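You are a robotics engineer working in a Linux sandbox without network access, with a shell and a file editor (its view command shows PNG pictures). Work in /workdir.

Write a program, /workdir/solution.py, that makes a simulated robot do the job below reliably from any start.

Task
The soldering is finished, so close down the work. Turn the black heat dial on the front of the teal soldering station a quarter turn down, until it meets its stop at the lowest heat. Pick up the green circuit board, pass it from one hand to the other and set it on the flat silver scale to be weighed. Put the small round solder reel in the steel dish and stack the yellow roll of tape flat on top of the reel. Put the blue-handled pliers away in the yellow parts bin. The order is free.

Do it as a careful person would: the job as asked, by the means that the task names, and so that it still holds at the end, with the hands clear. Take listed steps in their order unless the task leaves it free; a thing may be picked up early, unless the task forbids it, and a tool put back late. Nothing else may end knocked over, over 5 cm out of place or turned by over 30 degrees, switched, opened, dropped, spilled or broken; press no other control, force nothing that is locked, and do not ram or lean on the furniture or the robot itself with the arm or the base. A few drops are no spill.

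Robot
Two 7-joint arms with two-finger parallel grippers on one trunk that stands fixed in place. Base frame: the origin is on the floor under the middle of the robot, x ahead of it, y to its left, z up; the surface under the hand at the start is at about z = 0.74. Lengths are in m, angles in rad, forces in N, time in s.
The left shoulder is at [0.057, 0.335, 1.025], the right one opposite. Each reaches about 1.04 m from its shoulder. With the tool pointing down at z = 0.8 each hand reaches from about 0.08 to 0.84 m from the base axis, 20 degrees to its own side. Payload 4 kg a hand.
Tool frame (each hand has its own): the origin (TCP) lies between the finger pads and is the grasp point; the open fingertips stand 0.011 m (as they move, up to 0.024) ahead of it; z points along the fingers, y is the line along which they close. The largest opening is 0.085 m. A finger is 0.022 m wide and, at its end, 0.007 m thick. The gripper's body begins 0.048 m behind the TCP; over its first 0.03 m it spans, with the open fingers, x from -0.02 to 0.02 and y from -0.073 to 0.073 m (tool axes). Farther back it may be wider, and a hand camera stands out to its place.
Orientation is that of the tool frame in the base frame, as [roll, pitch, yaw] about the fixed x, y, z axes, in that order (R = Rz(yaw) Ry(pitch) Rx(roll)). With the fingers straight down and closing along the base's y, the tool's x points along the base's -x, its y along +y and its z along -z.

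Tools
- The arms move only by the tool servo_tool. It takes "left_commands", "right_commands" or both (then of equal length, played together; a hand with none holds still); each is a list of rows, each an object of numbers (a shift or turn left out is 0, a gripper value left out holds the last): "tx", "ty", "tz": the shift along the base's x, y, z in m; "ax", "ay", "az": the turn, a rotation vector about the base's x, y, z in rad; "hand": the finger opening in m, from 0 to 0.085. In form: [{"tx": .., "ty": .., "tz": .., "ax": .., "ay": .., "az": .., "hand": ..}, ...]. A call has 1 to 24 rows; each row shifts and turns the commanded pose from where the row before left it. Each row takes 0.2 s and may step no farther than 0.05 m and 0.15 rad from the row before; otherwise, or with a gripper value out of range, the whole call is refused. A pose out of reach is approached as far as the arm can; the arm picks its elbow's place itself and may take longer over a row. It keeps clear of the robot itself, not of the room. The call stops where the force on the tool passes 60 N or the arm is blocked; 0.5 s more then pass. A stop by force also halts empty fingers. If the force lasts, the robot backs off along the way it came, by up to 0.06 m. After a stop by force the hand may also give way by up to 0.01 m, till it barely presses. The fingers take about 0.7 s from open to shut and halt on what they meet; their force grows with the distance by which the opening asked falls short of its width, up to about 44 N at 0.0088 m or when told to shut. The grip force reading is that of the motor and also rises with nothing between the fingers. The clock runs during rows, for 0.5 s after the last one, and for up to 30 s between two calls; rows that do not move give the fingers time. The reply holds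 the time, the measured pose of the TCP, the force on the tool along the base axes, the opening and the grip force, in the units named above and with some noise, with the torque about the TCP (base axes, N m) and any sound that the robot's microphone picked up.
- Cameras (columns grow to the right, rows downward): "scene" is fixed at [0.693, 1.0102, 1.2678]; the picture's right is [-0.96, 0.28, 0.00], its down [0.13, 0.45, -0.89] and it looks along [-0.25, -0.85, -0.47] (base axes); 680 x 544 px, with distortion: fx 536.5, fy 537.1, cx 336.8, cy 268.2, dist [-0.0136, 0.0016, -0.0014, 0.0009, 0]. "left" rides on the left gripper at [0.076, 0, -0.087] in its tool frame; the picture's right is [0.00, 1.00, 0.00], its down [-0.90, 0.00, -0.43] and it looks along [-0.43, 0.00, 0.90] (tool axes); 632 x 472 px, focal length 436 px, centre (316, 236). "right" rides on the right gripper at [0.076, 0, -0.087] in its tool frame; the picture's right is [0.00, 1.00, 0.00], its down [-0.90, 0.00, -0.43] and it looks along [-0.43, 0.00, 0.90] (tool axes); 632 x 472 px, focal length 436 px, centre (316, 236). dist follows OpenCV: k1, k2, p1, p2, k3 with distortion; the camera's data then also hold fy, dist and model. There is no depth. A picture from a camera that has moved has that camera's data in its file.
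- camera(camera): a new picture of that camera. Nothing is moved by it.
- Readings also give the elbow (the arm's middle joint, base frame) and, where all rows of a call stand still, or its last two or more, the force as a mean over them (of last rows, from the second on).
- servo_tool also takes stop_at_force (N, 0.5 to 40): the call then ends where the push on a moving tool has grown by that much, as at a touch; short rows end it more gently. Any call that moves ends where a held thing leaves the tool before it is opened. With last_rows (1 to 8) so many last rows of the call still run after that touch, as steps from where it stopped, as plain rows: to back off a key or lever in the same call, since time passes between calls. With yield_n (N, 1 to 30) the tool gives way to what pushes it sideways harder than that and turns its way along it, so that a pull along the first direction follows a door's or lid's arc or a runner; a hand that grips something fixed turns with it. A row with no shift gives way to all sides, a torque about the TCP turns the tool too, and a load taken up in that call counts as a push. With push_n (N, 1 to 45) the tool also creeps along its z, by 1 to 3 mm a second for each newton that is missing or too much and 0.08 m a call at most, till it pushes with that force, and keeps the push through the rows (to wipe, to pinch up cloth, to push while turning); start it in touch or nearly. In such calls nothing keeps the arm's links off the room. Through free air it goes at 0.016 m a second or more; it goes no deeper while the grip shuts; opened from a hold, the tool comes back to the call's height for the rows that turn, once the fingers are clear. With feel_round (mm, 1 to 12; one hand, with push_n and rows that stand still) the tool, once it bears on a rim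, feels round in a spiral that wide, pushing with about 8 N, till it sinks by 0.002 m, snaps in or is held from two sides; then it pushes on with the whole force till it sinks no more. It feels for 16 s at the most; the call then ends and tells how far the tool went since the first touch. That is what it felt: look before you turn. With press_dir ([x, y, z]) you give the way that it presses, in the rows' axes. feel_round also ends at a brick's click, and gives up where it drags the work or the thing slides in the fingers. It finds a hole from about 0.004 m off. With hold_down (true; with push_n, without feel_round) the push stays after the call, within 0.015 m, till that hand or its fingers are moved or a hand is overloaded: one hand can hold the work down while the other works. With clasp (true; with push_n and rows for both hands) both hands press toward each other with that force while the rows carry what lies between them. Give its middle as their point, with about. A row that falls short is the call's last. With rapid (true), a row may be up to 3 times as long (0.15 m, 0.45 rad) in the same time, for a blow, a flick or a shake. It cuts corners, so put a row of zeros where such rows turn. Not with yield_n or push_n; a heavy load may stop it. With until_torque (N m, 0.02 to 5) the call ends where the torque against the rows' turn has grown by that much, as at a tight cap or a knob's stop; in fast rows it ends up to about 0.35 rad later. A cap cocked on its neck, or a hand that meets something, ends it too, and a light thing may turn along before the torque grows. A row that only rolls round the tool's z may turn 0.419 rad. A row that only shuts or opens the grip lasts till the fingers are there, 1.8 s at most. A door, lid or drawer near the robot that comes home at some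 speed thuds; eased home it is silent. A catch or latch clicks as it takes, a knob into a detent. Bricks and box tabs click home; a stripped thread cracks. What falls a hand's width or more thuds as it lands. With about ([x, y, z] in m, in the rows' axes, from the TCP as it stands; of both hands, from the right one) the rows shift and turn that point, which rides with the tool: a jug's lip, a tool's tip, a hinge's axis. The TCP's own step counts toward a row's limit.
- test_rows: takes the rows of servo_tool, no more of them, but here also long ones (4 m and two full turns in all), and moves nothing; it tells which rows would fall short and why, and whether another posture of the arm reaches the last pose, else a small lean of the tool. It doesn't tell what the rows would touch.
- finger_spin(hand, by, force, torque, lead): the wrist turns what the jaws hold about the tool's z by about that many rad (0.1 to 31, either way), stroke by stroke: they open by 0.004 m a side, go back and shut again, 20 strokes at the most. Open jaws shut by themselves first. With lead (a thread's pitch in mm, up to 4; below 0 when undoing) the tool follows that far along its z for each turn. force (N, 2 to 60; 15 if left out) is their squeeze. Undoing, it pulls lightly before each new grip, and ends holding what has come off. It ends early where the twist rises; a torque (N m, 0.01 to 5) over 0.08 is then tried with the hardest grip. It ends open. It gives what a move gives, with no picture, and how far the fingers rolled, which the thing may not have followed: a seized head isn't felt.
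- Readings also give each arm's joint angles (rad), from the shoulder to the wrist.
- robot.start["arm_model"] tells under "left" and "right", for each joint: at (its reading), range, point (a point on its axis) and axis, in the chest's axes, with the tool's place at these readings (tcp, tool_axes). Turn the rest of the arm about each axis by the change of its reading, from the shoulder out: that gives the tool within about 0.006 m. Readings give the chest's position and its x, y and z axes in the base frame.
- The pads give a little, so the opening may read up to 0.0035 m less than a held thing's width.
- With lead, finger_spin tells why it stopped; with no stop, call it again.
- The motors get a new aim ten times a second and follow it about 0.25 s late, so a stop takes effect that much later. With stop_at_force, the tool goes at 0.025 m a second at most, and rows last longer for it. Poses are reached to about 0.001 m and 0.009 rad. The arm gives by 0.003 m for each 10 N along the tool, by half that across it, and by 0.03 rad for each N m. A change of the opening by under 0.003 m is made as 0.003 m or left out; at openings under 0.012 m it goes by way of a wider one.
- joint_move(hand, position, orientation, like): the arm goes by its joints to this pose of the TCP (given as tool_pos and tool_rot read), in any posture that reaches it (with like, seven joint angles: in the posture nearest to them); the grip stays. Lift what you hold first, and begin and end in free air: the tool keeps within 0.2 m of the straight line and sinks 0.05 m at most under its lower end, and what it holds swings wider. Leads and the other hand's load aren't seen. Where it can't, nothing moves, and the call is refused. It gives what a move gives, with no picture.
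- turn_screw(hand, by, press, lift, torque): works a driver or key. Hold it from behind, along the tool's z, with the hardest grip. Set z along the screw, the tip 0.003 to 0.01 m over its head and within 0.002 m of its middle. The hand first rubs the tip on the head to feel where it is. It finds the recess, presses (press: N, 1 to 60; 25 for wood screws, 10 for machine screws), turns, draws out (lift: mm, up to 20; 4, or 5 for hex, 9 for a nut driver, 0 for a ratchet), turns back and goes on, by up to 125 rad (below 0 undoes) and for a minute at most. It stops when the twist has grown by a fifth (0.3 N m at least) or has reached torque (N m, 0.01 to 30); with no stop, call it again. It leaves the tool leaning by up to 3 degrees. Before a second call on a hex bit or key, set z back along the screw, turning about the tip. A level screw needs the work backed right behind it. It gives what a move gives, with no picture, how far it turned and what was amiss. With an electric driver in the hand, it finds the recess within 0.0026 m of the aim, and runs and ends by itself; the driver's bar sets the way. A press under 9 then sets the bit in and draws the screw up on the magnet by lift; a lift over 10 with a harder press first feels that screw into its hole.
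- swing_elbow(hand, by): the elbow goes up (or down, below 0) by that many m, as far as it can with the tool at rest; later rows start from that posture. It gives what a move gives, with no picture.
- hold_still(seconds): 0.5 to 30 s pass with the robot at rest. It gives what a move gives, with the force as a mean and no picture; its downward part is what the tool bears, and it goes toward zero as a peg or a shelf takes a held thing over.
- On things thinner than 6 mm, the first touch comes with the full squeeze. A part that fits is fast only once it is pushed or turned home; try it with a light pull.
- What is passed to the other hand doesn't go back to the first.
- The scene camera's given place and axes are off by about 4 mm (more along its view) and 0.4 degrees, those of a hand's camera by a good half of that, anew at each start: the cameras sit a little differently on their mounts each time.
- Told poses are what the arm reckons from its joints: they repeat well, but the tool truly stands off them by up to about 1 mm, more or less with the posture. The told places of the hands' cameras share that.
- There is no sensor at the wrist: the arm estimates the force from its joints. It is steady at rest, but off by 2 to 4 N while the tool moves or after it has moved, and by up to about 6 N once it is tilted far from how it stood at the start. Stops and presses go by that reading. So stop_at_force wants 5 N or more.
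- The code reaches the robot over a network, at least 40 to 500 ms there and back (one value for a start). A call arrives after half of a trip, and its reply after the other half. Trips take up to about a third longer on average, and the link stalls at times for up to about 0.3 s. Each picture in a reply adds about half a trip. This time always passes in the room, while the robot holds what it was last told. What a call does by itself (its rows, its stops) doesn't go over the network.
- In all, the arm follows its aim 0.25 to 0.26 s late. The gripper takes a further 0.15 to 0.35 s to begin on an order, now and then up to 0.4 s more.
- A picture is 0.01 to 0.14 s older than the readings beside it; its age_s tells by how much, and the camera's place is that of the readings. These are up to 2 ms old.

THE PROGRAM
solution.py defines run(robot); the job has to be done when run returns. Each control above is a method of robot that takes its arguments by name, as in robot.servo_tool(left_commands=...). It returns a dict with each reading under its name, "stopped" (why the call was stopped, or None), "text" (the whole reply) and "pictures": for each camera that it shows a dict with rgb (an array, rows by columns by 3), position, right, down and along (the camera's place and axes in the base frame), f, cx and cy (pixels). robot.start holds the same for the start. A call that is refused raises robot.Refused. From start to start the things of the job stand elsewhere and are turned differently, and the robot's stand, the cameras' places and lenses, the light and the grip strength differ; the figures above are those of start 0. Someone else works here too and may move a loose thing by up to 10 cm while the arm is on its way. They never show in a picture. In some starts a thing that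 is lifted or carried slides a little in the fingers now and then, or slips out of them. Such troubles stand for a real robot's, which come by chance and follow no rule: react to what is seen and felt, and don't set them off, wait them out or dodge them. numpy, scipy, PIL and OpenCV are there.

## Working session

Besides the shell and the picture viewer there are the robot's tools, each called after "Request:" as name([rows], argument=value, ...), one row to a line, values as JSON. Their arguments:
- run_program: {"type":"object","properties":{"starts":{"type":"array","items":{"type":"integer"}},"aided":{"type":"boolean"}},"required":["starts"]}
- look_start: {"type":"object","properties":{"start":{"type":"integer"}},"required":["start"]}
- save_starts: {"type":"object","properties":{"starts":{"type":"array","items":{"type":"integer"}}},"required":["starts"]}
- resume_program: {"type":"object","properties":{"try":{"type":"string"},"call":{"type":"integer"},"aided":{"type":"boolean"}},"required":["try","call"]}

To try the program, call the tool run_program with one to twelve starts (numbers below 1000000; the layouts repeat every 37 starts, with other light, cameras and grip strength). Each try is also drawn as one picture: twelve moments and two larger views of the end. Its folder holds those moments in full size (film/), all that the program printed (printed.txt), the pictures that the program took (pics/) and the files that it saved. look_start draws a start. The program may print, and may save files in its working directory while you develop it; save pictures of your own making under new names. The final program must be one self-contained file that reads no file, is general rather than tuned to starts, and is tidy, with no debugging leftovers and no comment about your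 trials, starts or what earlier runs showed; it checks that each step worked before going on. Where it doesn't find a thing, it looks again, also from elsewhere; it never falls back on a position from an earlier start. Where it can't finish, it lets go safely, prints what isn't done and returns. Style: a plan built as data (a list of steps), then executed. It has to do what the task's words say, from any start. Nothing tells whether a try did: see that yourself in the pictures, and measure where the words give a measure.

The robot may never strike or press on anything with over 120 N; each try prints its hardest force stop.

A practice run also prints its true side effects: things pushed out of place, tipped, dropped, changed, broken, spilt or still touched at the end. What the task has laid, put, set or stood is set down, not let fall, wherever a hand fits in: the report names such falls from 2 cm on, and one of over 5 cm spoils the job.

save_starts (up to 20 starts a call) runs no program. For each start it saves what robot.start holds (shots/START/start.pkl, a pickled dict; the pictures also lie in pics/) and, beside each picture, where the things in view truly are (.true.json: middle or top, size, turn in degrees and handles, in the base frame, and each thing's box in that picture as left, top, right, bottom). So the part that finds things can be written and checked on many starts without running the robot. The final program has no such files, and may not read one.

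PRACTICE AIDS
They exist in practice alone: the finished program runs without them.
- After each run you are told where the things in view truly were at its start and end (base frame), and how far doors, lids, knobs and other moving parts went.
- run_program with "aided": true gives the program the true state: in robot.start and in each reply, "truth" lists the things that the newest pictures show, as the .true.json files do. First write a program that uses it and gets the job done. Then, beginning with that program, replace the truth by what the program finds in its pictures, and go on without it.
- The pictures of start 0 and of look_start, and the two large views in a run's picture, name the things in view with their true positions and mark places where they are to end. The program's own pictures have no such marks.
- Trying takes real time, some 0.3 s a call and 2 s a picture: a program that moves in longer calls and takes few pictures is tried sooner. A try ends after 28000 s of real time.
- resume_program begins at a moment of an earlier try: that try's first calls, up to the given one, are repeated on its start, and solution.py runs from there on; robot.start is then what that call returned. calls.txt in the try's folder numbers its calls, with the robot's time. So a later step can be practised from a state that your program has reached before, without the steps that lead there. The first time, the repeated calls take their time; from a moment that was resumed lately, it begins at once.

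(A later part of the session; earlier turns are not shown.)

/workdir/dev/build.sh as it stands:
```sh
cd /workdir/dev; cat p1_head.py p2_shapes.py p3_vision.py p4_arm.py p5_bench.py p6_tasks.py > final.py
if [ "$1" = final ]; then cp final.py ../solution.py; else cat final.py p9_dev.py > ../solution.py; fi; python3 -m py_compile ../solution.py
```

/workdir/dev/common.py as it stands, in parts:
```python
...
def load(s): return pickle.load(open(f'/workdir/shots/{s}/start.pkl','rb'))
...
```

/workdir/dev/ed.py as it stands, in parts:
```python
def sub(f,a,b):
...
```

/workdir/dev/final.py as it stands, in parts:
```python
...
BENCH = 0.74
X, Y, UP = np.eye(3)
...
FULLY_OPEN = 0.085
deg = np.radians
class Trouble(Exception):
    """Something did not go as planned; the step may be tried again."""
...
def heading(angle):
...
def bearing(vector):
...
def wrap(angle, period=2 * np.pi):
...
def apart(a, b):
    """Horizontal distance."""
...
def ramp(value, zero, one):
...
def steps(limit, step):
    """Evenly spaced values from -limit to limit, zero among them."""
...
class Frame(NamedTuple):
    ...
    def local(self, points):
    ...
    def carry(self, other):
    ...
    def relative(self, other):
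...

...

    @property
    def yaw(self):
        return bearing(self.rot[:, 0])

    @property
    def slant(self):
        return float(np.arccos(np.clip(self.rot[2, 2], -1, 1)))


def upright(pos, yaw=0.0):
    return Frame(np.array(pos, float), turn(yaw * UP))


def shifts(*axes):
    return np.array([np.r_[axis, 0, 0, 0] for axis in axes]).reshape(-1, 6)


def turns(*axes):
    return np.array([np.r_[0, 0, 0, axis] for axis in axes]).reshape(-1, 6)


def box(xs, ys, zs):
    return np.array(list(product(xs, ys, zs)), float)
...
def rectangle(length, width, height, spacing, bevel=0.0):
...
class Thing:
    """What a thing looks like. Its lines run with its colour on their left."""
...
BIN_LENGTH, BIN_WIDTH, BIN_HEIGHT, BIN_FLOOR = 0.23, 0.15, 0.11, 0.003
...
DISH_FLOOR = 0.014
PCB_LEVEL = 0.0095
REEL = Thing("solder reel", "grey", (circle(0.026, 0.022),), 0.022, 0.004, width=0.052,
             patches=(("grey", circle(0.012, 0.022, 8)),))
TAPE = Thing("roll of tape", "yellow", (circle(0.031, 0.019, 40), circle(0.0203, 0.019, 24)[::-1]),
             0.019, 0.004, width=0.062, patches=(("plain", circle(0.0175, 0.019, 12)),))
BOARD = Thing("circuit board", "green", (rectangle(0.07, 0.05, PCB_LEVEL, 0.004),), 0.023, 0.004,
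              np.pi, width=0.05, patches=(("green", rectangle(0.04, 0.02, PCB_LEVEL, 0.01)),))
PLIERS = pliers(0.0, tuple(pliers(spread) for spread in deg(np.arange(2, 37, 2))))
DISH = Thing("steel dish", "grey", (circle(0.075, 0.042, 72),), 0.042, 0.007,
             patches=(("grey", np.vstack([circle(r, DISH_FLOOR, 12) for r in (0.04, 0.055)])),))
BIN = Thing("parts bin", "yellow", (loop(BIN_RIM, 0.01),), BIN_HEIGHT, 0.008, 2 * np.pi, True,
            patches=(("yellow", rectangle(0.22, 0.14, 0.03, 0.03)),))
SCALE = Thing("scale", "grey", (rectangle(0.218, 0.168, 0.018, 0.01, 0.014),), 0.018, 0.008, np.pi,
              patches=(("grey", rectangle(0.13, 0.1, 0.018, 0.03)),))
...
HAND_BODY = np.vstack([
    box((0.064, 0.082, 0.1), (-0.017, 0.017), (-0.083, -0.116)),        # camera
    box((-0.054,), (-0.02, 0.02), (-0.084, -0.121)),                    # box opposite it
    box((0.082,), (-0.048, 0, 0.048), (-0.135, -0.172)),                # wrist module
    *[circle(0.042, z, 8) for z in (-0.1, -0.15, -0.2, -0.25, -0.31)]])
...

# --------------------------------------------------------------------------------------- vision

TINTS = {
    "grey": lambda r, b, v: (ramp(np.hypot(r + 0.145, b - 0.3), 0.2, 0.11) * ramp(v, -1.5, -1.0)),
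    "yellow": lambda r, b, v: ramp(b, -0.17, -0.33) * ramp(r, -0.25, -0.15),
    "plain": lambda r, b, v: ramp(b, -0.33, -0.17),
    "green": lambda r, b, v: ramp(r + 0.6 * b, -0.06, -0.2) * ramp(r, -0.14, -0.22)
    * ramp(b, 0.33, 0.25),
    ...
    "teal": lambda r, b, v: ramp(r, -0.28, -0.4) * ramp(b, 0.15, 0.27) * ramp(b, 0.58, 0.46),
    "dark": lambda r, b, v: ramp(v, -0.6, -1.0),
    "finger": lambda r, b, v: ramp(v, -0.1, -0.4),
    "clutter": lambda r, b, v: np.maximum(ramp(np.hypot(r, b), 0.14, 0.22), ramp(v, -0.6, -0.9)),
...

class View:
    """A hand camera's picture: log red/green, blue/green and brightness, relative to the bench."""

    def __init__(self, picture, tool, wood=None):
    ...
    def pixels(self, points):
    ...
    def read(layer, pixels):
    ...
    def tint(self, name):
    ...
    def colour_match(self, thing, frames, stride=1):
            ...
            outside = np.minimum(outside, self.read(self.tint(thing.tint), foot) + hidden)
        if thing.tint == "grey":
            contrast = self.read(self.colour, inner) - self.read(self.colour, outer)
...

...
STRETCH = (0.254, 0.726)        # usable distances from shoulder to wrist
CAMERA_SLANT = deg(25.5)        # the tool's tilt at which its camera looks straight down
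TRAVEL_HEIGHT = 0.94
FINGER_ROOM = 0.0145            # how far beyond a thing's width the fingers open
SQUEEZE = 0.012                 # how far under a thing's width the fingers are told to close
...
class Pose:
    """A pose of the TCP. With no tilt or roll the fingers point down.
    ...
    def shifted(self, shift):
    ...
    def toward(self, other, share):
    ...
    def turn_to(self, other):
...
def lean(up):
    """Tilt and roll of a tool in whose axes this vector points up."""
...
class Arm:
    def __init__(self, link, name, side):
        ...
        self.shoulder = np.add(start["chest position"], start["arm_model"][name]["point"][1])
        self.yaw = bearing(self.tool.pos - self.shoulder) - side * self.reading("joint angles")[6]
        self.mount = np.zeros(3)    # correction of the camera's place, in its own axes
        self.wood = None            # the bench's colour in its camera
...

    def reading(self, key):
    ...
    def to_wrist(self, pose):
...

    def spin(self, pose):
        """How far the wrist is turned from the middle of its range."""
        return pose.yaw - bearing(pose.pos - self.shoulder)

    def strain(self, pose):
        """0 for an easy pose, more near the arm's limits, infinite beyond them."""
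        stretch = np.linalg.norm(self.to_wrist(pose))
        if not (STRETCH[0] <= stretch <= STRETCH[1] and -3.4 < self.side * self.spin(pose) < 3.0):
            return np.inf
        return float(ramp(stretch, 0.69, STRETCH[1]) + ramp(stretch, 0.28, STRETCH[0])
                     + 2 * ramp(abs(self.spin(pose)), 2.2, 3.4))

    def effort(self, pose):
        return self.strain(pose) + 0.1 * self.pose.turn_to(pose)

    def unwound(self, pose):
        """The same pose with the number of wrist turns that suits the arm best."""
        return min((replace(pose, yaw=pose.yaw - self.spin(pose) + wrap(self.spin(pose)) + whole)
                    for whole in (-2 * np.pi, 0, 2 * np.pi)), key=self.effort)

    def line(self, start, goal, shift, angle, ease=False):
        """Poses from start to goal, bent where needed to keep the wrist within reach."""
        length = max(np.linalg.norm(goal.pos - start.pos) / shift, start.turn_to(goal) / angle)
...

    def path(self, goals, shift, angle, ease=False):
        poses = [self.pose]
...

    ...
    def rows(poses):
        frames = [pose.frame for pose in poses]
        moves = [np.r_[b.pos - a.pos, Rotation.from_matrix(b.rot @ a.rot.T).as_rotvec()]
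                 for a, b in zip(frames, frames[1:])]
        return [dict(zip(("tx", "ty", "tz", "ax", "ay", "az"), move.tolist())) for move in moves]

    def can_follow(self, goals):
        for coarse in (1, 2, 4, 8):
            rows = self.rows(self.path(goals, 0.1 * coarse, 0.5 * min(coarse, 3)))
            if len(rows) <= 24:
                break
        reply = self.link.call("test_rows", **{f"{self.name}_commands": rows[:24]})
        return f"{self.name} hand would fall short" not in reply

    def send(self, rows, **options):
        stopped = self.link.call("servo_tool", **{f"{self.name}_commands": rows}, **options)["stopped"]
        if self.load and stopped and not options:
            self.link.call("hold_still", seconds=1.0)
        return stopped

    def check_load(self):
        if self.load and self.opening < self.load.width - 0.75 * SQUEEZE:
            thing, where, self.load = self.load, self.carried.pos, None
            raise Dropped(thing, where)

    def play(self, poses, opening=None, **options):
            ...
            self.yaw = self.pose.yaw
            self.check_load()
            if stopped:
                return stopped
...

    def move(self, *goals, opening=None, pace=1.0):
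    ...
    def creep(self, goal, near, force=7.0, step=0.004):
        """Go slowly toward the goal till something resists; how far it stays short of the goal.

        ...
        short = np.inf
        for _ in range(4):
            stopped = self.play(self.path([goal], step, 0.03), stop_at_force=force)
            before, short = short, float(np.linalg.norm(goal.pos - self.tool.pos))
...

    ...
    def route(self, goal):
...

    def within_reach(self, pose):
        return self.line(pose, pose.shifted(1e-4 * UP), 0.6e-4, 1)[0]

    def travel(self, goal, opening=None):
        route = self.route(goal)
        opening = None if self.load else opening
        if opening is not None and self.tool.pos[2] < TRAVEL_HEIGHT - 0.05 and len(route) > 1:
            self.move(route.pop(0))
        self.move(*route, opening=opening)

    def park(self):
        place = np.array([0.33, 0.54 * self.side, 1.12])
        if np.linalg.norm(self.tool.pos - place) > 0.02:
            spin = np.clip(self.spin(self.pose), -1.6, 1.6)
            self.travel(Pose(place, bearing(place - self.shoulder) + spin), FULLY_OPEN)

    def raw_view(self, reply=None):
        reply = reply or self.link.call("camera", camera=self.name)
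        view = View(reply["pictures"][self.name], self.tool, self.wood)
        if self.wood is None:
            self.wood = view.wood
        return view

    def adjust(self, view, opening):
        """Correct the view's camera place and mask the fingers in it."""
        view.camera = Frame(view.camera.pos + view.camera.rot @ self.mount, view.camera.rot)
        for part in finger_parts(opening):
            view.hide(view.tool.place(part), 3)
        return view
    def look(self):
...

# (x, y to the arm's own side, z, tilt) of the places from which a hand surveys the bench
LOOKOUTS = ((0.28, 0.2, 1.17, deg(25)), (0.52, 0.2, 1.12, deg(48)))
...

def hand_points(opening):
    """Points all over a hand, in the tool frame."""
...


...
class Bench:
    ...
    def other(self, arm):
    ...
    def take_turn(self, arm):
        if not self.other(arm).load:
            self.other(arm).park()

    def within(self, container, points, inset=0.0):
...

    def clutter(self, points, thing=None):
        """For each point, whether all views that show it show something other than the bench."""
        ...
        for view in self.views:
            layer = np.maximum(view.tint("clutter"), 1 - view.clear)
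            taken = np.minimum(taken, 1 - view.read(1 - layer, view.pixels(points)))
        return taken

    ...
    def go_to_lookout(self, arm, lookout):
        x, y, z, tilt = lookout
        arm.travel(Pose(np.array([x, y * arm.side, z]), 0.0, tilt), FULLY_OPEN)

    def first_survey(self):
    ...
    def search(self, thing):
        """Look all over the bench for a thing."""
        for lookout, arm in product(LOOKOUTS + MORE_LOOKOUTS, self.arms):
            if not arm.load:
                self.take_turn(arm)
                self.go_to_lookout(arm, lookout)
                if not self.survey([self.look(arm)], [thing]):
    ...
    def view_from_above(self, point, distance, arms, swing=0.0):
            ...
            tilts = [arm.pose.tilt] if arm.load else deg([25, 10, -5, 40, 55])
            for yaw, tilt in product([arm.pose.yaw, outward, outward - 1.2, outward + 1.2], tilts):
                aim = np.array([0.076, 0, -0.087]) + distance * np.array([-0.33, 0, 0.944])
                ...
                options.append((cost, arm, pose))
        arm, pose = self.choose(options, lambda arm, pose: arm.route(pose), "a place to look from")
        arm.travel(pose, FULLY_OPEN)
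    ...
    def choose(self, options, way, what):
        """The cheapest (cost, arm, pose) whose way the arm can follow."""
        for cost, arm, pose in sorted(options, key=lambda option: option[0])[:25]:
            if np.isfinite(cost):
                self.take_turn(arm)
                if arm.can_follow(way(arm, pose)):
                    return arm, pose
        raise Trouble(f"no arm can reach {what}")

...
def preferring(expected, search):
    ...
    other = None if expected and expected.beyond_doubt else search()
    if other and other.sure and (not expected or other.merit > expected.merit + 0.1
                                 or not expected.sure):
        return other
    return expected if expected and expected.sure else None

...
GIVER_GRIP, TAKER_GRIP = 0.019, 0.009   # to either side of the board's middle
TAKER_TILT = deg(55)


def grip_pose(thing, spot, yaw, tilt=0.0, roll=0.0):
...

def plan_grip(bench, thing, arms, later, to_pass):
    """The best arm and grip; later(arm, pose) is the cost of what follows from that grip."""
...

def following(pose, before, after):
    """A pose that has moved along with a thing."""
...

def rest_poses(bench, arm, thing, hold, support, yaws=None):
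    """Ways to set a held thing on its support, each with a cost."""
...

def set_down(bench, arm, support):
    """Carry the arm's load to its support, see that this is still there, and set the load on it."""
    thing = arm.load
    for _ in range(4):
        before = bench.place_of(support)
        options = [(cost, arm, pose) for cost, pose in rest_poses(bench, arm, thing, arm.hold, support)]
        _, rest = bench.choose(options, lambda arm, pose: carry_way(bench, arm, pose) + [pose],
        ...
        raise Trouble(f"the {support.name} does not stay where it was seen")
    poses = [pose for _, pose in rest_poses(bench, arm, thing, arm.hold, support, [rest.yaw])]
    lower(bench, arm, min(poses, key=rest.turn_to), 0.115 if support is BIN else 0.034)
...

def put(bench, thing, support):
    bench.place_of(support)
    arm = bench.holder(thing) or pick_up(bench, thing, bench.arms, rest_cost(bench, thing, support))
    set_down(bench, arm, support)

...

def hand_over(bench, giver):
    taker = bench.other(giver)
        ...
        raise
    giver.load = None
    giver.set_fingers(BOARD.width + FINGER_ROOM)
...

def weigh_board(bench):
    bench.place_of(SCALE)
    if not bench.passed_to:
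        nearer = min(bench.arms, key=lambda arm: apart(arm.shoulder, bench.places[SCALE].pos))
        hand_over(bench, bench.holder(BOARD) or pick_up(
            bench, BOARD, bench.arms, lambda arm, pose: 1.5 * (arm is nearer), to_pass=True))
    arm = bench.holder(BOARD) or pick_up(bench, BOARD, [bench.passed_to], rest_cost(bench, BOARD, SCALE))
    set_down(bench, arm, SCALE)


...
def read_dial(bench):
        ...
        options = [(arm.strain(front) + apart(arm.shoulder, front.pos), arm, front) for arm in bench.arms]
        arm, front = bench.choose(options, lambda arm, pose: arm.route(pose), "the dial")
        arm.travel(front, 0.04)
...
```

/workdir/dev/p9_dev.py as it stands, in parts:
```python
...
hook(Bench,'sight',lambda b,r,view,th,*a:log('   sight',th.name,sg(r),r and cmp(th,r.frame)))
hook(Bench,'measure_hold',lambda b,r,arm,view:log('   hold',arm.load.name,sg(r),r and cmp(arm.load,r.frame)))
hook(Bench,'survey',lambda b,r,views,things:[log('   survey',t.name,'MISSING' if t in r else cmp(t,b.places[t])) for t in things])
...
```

View /workdir/dev/a.png

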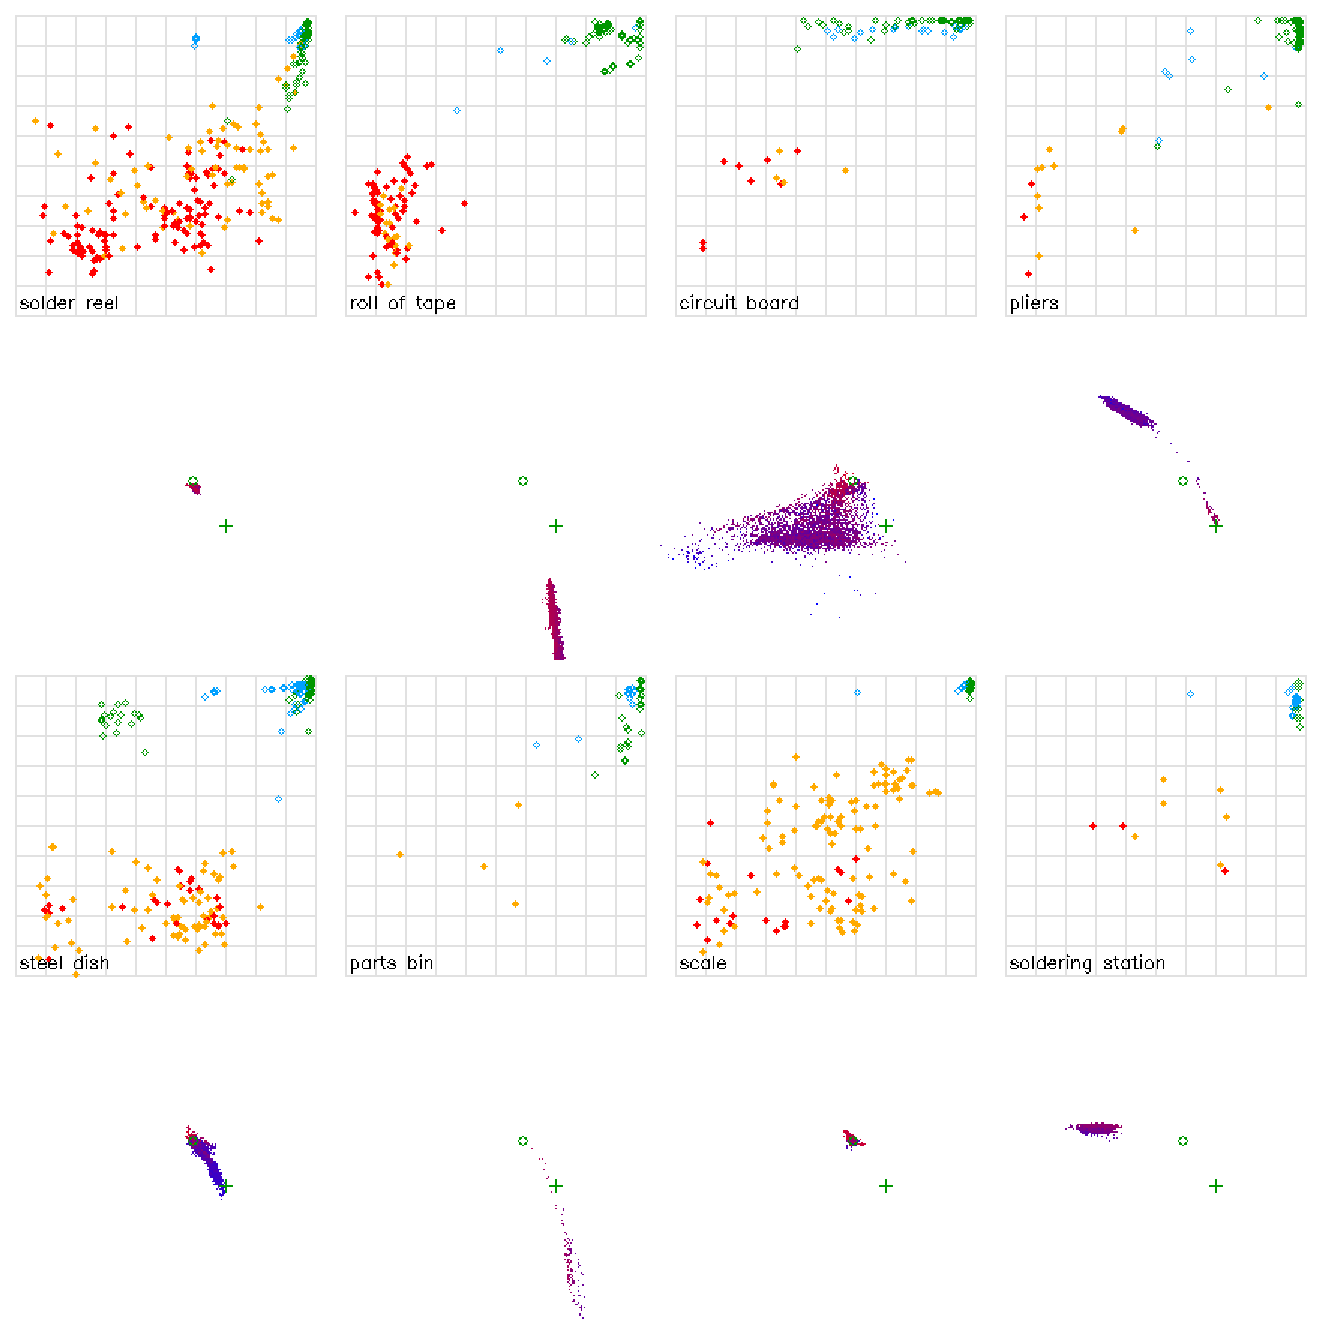

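```bash
cd /workdir/dev; python3 - <<'EOF'
from ed import sub
# ---- vision
sub('p3_vision.py','''    "grey": lambda r, b, v: (ramp(np.hypot(r + 0.145, b - 0.3), 0.2, 0.11) * ramp(v, -1.5, -1.0)),
''','''    "grey": lambda r, b, v: ramp(np.hypot(r + 0.145, b - 0.3), 0.2, 0.11) * ramp(v, -1.5, -1.0),
    "steel": lambda r, b, v: np.maximum(
        TINTS["grey"](r, b, v),
        ramp(np.hypot(r + 0.06, b - 0.12), 0.3, 0.2) * ramp(abs(v + 1.15), 0.75, 0.5)),
''')
sub('p3_vision.py','ramp(r + 0.6 * b, -0.06, -0.2) * ramp(r, -0.14, -0.22)','ramp(r + 0.6 * b, -0.02, -0.11) * ramp(r, -0.13, -0.2)')
sub('p3_vision.py','''    "dark": lambda r, b, v: ramp(v, -0.6, -1.0),
''','')
sub('p3_vision.py','if thing.tint == "grey":','if thing.tint in ("grey", "steel"):     # these may lie on their like')
s=open('p3_vision.py').read()
i=s.index('    @property\n    def merit'); j=s.index('\n\nclass View')
s=s[:i]+'''    @property
    def fit(self):
        return self.edges + 0.45 * self.colour if self.colour > 0.25 else 0.0

    @property
    def merit(self):
        return self.fit + 0.2 * self.seen

    @property
    def plausible(self):
        """Good enough where the thing is expected."""
        return self.fit > 0.98

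    @property
    def sure(self):
        """Good enough anywhere."""
        return self.fit > 1.08 + 0.8 * max(0.7 - self.seen, 0)

    @property
    def beyond_doubt(self):
        return self.fit > 1.27
'''+s[j:]
open('p3_vision.py','w').write(s)
sub('p2_shapes.py','Thing("steel dish", "grey"','Thing("steel dish", "steel"')
sub('p2_shapes.py','''              np.pi, width=0.05, patches=(("green", rectangle(0.04, 0.02, PCB_LEVEL, 0.01)),))''','''              np.pi, width=0.05)''')
sub('p2_shapes.py','0.019, 0.004, width=0.062,','0.019, 0.004, solid=True, width=0.062,\n            ')
sub('p5_bench.py','''    if other and other.sure and (not expected or other.merit > expected.merit + 0.1
                                 or not expected.sure):
        return other
    return expected if expected and expected.sure else None''','''    expected = expected if expected and expected.plausible else None
    if other and other.sure and (not expected or other.merit > expected.merit + 0.08):
        return other
    return expected''')
# ---- arm
sub('p4_arm.py','''        self.yaw = bearing(self.tool.pos - self.shoulder) - side * self.reading("joint angles")[6]
''','''        self.yaw = self.yaw_by_joints()
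''')
sub('p4_arm.py','''    @property
    def tool(self):''','''    def yaw_by_joints(self):
        roll = self.reading("joint angles")[6] + WRIST_BIAS
        return bearing(self.tool.pos - self.shoulder) - self.side * roll

    @property
    def twisted(self):
        """Whether shoulder or wrist have swung over, so that joints may run into their ends."""
        joints = self.reading("joint angles")
        return max(abs(joints[2]), abs(joints[4])) > 1.5 or joints[5] < 0

    @property
    def tool(self):''')
sub('p4_arm.py','''CAMERA_SLANT = deg(25.5)        # the tool's tilt at which its camera looks straight down
''','''UPPER_ARM = 0.42
WRIST_BIAS = 0.35               # the wrist's roll that comes from the elbow standing outward
PARKING = np.array([0.42, 0.6, 1.1])
EASY_JOINTS = [-0.9, 0.4, -0.4, 1.4, 0.15, 1.4, 0.0]
''')
s=open('p4_arm.py').read()
i=s.index('    def spin(self'); j=s.index('    def line(self')
s=s[:i]+'''    def spin(self, pose):
        """How far the wrist is turned from the middle of its range."""
        return pose.yaw - bearing(pose.pos - self.shoulder) + self.side * WRIST_BIAS

    def strain(self, pose):
        """0 for an easy pose, more near the arm's limits, infinite beyond them."""
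        wrist, spin = self.to_wrist(pose), abs(self.spin(pose))
        stretch = np.linalg.norm(wrist)
        if not (STRETCH[0] <= stretch <= STRETCH[1] and spin < 3.0):
            return np.inf
        elbow_over_shoulder = ramp(np.linalg.norm(wrist - UPPER_ARM * UP), 0.37, 0.3)
        return float(ramp(stretch, 0.69, STRETCH[1]) + ramp(stretch, 0.28, STRETCH[0])
                     + 3 * ramp(spin, 2.1, 3.0) + 0.6 * elbow_over_shoulder)

    def effort(self, pose):
        return self.strain(pose) + 0.1 * self.pose.turn_to(pose)

    def unwound(self, pose):
        """The same pose without whole turns of the wrist."""
        return replace(pose, yaw=pose.yaw - self.spin(pose) + wrap(self.spin(pose)))

'''+s[j:]
i=s.index('    def line(self'); j=s.index('    def path(self')
s=s[:i]+'''    def within_reach(self, pose):
        """The pose, drawn toward or away from the shoulder as far as the arm needs."""
        wrist = self.to_wrist(pose)
        out = np.hypot(*wrist[:2])
        limits = np.sqrt(np.maximum(np.square(STRETCH) - wrist[2] ** 2, 0))
        return pose.shifted((np.clip(out, *limits) - out) * heading(bearing(wrist)))

    def line(self, start, goal, shift, angle, ease=False):
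        """Poses from start to goal, no farther apart than this shift and angle."""
        length = max(np.linalg.norm(goal.pos - start.pos) / shift, start.turn_to(goal) / angle)
        count = max(1, int(np.ceil(length * (1.5 if ease else 1))))
        shares = np.arange(1, count) / count
        shares = shares ** 2 * (3 - 2 * shares) if ease else shares
        return [self.within_reach(start.toward(goal, share)) for share in shares] + [goal]

'''+s[j:]
i=s.index('    def within_reach(self, pose):\n        return self.line'); j=s.index('    def travel')
s=s[:i]+s[j:]
i=s.index('    def can_follow'); j=s.index('    def send')
s=s[:i]+'''    def can_follow(self, goals):
        for coarse in (1, 1.5, 2, 3, 4, 8):
            rows = self.rows(self.path(goals, 0.1 * coarse, 0.4 * min(coarse, 4)))
            if len(rows) <= 24:
                break
        try:
            reply = self.link.call("test_rows", **{f"{self.name}_commands": rows[:24]})
        except Trouble:
            return False
        return f"{self.name} hand would fall short" not in reply

'''+s[j:]
i=s.index('    def park'); j=s.index('    def raw_view')
s=s[:i]+'''    def park(self):
        """Go up and out to the arm's own side, into a posture that leaves all joints room."""
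        place = PARKING * [1, self.side, 1]
        level = Pose(place, bearing(place - self.shoulder) - self.side * WRIST_BIAS)
        if np.linalg.norm(self.tool.pos - place) > 0.02:
            try:
                self.travel(replace(level, yaw=level.yaw + np.clip(self.spin(self.pose), -1.2, 1.2)),
                            FULLY_OPEN)
            except Trouble:
                if self.tool.pos[2] < TRAVEL_HEIGHT - 0.02:
                    raise
        if (self.twisted or np.linalg.norm(self.tool.pos - place) > 0.02) and not self.load:
            angles = Rotation.from_matrix(level.frame.rot).as_euler("xyz")
            self.link.call("joint_move", hand=self.name, position=place.tolist(),
                           orientation=angles.tolist(), like=EASY_JOINTS)
            self.yaw = self.yaw_by_joints()

'''+s[j:]
open('p4_arm.py','w').write(s)
sub('p4_arm.py','''        stopped = self.link.call("servo_tool", **{f"{self.name}_commands": rows}, **options)["stopped"]
        if self.load and stopped and not options:
            self.link.call("hold_still", seconds=1.0)
        return stopped
''','''        reply = self.link.call("servo_tool", **{f"{self.name}_commands": rows}, **options)
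        return reply["stopped"]
''')
sub('p4_arm.py','''    def check_load(self):
        if self.load and self.opening < self.load.width - 0.75 * SQUEEZE:
''','''    def check_load(self, stopped=None):
        lost = "left the tool" in (stopped or "")
        if self.load and (lost or self.opening < self.load.width - 0.7 * SQUEEZE):
''')
sub('p4_arm.py','''            self.check_load()
''','''            self.check_load(stopped)
''')
# ---- bench
s=open('p5_bench.py').read()
i=s.index('# (x, y to the'); j=s.index('def hand_points')
s=s[:i]+'''# Places from which a hand surveys the bench: x, y and yaw toward the arm's own side, z, tilt
LOOKOUTS = ((0.4, 0.14, -180, 1.17, 25), (0.42, 0.42, -130, 1.17, 25), (0.62, 0.22, 0, 1.12, 42))
MORE_LOOKOUTS = ((0.56, 0.0, 0, 1.1, 20), (0.4, 0.0, -120, 1.05, 20), (0.6, 0.42, 20, 1.1, 25))


'''+s[j:]
open('p5_bench.py','w').write(s)
sub('p5_bench.py','''        x, y, z, tilt = lookout
        arm.travel(Pose(np.array([x, y * arm.side, z]), 0.0, tilt), FULLY_OPEN)
''','''        x, y, yaw, z, tilt = lookout
        arm.travel(Pose(np.array([x, y * arm.side, z]), deg(yaw * arm.side), deg(tilt)), FULLY_OPEN)
''')
sub('p5_bench.py','''        if not self.other(arm).load:
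            self.other(arm).park()
''','''        """Make room for an arm, and undo its twist."""
        if not self.other(arm).load:
            self.other(arm).park()
        if arm.twisted and not arm.load:
            arm.park()
''')
sub('p5_bench.py','''        for lookout, arm in product(LOOKOUTS + MORE_LOOKOUTS, self.arms):
            if not arm.load:
                self.take_turn(arm)
''','''        for lookouts, arm in product((LOOKOUTS, MORE_LOOKOUTS), self.arms):
            for lookout in () if arm.load else lookouts:
                self.take_turn(arm)
''')
sub('p5_bench.py','def clutter(self, points, thing=None)','def clutter(self, points)')
sub('p5_bench.py','''        """The cheapest (cost, arm, pose) whose way the arm can follow."""
        for cost, arm, pose in sorted(options, key=lambda option: option[0])[:25]:
            if np.isfinite(cost):
                self.take_turn(arm)
                if arm.can_follow(way(arm, pose)):
                    return arm, pose
''','''        """The cheapest (cost, arm, pose, ...) whose way the arm can follow."""
        for cost, arm, *poses in sorted(options, key=lambda option: option[0])[:30]:
            if np.isfinite(cost):
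                self.take_turn(arm)
                if arm.can_follow(way(arm, *poses)):
                    return arm, poses[0]
''')
sub('p5_bench.py','self.choose(options, lambda arm, pose: arm.route(pose), "a place','self.choose(options, Arm.route, "a place')
sub('p5_bench.py','for yaw, tilt in product([arm.pose.yaw, outward, outward - 1.2, outward + 1.2], tilts):','for yaw, tilt in product([arm.pose.yaw, *(outward + steps(2.4, 0.8))], tilts):')
# ---- tasks
s=open('p6_tasks.py').read()
i=s.index('def plan_grip'); j=s.index('def following')
s=s[:i]+'''def plan_grip(bench, thing, arms, onward, to_pass):
    """The best arm and grip. onward(arm, hold) lists (cost, pose) for where the thing goes next."""
    options, known = [], {}
    for (cost, pose), arm in product(list(grips(bench, thing, to_pass)), arms):
        pose = arm.unwound(pose)
        cost += arm.effort(pose) + apart(pose.pos, arm.shoulder)
        if np.isfinite(cost + arm.strain(pose.shifted(0.05 * UP))):
            options.append([cost, arm, pose])
    options = sorted(options, key=lambda option: option[0])[:120]
    for option, crowd in zip(options, crowding(bench, thing, [pose for *_, pose in options])):
        _, arm, grip = option
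        key = arm, round(grip.tilt, 2), round(grip.roll, 2), thing.period and round(grip.yaw, 2)
        if key not in known:
            hold = grip.frame.relative(bench.places[thing])
            known[key] = min(onward(arm, hold), key=lambda choice: choice[0])
        option[0] += crowd + known[key][0]
        option.append(known[key][1])

    def way(arm, grip, goal):
        return arm.route(grip) + [arm.within_reach(pose.shifted(0.05 * UP)) for pose in (grip, goal)]
    return bench.choose(options, way, f"the {thing.name}")


'''+s[j:]
s=s.replace('arms, later, to_pass','arms, onward, to_pass')
i=s.index('def rest_poses'); j=s.index('def set_down')
s=s[:i]+'''def rest_poses(bench, support, arm, hold, yaws=None):
    """Ways to set a held thing on its support, each with a cost."""
    frame = bench.places[support]
    spot = frame.pos + {DISH: DISH_FLOOR, BIN: BIN_FLOOR}.get(support, support.height) * UP
    if support is BIN:
        for end, roll in product((0, np.pi), deg([0, -4, 4])):
            pose = holding_at(arm, hold, spot, frame.yaw + end, roll)
            knuckles = frame.local(pose.frame.place(-0.075 * UP[None])[0])
            yield arm.effort(pose) + 25 * abs(roll), pose.shifted(-knuckles[1] * frame.rot[:, 1])
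        return
    if support is SCALE:
        spot += PAN_OFFSET * heading(frame.yaw) * np.sign(np.cos(frame.yaw))
    for yaw in yaws or bearing(spot - arm.shoulder) + deg(np.arange(-180, 180, 30)):
        pose = holding_at(arm, hold, spot, yaw)
        yield arm.effort(pose) + 0.4 * abs(arm.spin(pose)), pose


'''+s[j:]
s=s.replace("TAKER_TILT = deg(55)\n","TAKER_TILT = deg(55)\nPAN_OFFSET = 0.015              # the scale's display and key lie along its near edge\n")
s=s.replace('rest_poses(bench, arm, thing, arm.hold, support)','rest_poses(bench, support, arm, arm.hold)').replace('rest_poses(bench, arm, thing, arm.hold, support, [rest.yaw])','rest_poses(bench, support, arm, arm.hold, [rest.yaw])')
s=s.replace('''    thing = arm.load
    for _ in range(4):
        before = bench.place_of(support)''','''    for _ in range(4):
        before = bench.place_of(support)''')
s=s.replace('''def put(bench, thing, support):
    bench.place_of(support)
    arm = bench.holder(thing) or pick_up(bench, thing, bench.arms, rest_cost(bench, thing, support))
''','''def put(bench, thing, support, arms=None):
    bench.place_of(support)
    arm = bench.holder(thing) or pick_up(bench, thing, arms or bench.arms,
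                                         partial(rest_poses, bench, support))
''')
i=s.index('def hand_over'); j=s.index('    giver.load = None')
s=s[:i]+'''def offer_poses(bench, giver, hold):
    """Ways to hold the board out to the other hand, low over a free spot, each with a cost."""
    taker = bench.other(giver)
    spots = box(np.arange(0.48, 0.69, 0.04), np.arange(-0.2, 0.13, 0.04), (BENCH,))
    costs = free_spots(bench, spots, 0.07) + 2 * apart(spots, bench.places[SCALE].pos)
    for (spot, cost), yaw in product(zip(spots, costs), deg([45, 60, 75])):
        pose = holding_at(giver, hold, spot + (CARRY_LEVEL - BENCH) * UP, giver.side * yaw)
        taking = taker.unwound(taking_pose(pose, pose.frame.carry(hold)))
        standoff = taking.shifted(-TAKER_STANDOFF * taking.frame.rot[:, 2])
        cost += giver.strain(pose) + sum(map(taker.strain, (taking, standoff)))
        cost += 10 * ramp(bench.clearance(taking.frame.place(HAND_BODY)), 0.02, 0.005)
        cost += 3 * sum(apart(missed.pos, pose.pos) < 0.05 for missed in bench.misses)
        yield cost + 0.5 * abs(yaw - deg(60)) + 2 * (taker.side * bench.places[SCALE].pos[1] < 0), pose


def hand_over(bench, giver):
    taker = bench.other(giver)
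    options = [(cost + apart(pose.pos, giver.tool.pos), giver, pose)
               for cost, pose in offer_poses(bench, giver, giver.hold)]
    _, offer = bench.choose(options, partial(carry_way, bench), "a place to pass the board")
    carry(bench, giver, offer)
    board = offer.frame.carry(giver.hold).pos
    bench.look(giver)
    giver.move(holding_at(giver, giver.hold, board, offer.yaw))

    taking = taker.unwound(taking_pose(giver.pose, giver.carried))
    back = -taking.frame.rot[:, 2]
    if not taker.can_follow(taker.route(taking.shifted(TAKER_STANDOFF * back)) + [taking]):
        bench.misses.append(offer)
        raise Trouble("the other hand cannot reach the board")
    taker.travel(taking.shifted(TAKER_STANDOFF * back), BOARD.width + FINGER_ROOM)
    try:
        taker.move(taking.shifted(0.045 * back))
        giver.check_load()
        bench.measure_hold(giver, taker.look())
        taking = taker.unwound(taking_pose(giver.pose, giver.carried))
        taker.move(taking.shifted(0.035 * back))
        if taker.creep(taking, 0.004, 8.0) > 0.004:
            raise Trouble("the taking hand met something on its way to the board")
        giver.check_load()
        grasp(taker, BOARD, giver.carried)
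    except Trouble:
        taker.move(taker.pose.shifted(0.08 * back))
        raise
'''+s[j:]
i=s.index('def weigh_board'); j=s.index('# ---------------------------------------------------------------------------------------',i)
s=s[:i]+'''def weigh_board(bench):
    bench.place_of(SCALE)
    if not bench.passed_to:
        hand_over(bench, bench.holder(BOARD) or pick_up(
            bench, BOARD, bench.arms, partial(offer_poses, bench), to_pass=True))
    put(bench, BOARD, SCALE, [bench.passed_to])


'''+s[j:]
s=s.replace('TAKER_TILT = deg(55)\n','TAKER_TILT, TAKER_STANDOFF = deg(55), 0.12\n')
s=s.replace('bench.choose(options, lambda arm, pose: arm.route(pose), "the dial")','bench.choose(options, Arm.route, "the dial")')
s=s.replace('''    frames = [pose.frame for pose in poses]
    costs = 8 * bench.clutter(np.array([frame.place(probes) for frame in frames])).mean(1)
    for index, (pose, frame) in enumerate(zip(poses, frames)):
        points = frame.place(hand)
        low = points[points[:, 2] > bench.places[thing].pos[2] + 0.008]
        under = [t for t in (SCALE, REEL) if bench.within(t, bench.places[thing].pos)]
        costs[index] += 12 * ramp(bench.clearance(low, [thing] + under, True), 0.012, -0.004) ** 2
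        costs[index] += sum(3 for missed in bench.misses if apart(missed.pos, pose.pos) < 0.015
                            and abs(wrap(missed.yaw - pose.yaw)) < 0.4)
    return costs
''','''    place = bench.places[thing].pos
    ignored = [thing] + [under for under in (SCALE, REEL) if bench.within(under, place)]
    for pose in poses:
        points = pose.frame.place(hand)
        room = bench.clearance(points[points[:, 2] > place[2] + 0.008], ignored, hollow=True)
        misses = sum(apart(missed.pos, pose.pos) < 0.015 and abs(wrap(missed.yaw - pose.yaw)) < 0.4
                     for missed in bench.misses)
        yield (8 * bench.clutter(pose.frame.place(probes)).mean()
               + 12 * ramp(room, 0.012, -0.004) ** 2 + 3 * misses)
''')
open('p6_tasks.py','w').write(s)
sub('p5_bench.py','''            layer = np.maximum(view.tint("clutter"), 1 - view.clear)
            taken = np.minimum(taken, 1 - view.read(1 - layer, view.pixels(points)))
''','''            pixels = view.pixels(points)
            bare = view.read(view.clear, pixels) * (1 - view.read(view.tint("clutter"), pixels))
            taken = np.minimum(taken, 1 - bare)
''')
sub('p9_dev.py',"hook(Bench,'measure_hold',lambda b,r,arm,view:log('   hold',arm.load.name,sg(r),r and cmp(arm.load,r.frame)))","""_mh=Bench.measure_hold
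def mh(b,arm,view):
    h=arm.hold; r=_mh(b,arm,view)
    log('   hold',arm.load.name,sg(r),r and cmp(arm.load,r.frame),'SLID' if np.linalg.norm(arm.hold.pos-h.pos)>0.005 or abs(lean(arm.hold.rot[:,2])[0]-lean(h.rot[:,2])[0])>0.09 else '',(arm.hold.pos-h.pos)*1000,round(np.degrees(lean(arm.hold.rot[:,2])[0]-lean(h.rot[:,2])[0]))); return r
Bench.measure_hold=mh""")
EOF
sh build.sh; python3 d2.py 9_2:87:BOARD 9_3:103:BOARD 9_7:85:BOARD 9_2:210:DISH 9_3:254:DISH 9_4:199:DISH 8_0:78:REEL 9_2:80:REEL 8_0:87:BOARD; python3 -m pyflakes final.py 2>&1 | head
```

```text
9_2:87:BOARD [0.94 1.  ] c0.94 e0.98 s1.00 @[685 171 740] []
9_3:103:BOARD [0.88 1.  ] c0.87 e0.98 s1.00 @[647 213 740] []
9_7:85:BOARD [0.85 1.  ] c0.84 e0.98 s1.00 @[702 172 739] []
9_2:210:DISH [0.86 1.  ] c0.88 e0.91 s1.00 @[363 -69 739] [0.82]
9_3:254:DISH [0.99 1.  ] c0.98 e0.76 s1.00 @[ 310 -132  740] [1.0]
9_4:199:DISH [0.9 1. ] c0.91 e0.74 s1.00 @[336 -22 740] [0.89]
8_0:78:REEL [0.7 1. ] c0.71 e0.65 s1.00 @[253  22 754] [1.0]
9_2:80:REEL [0.71 1.  ] c0.72 e0.45 s1.00 @[362 -68 754] [1.0]
8_0:87:BOARD [0.88 1.  ] c0.87 e0.98 s1.00 @[647 260 740] []
python3.13: No module named pyflakes
```

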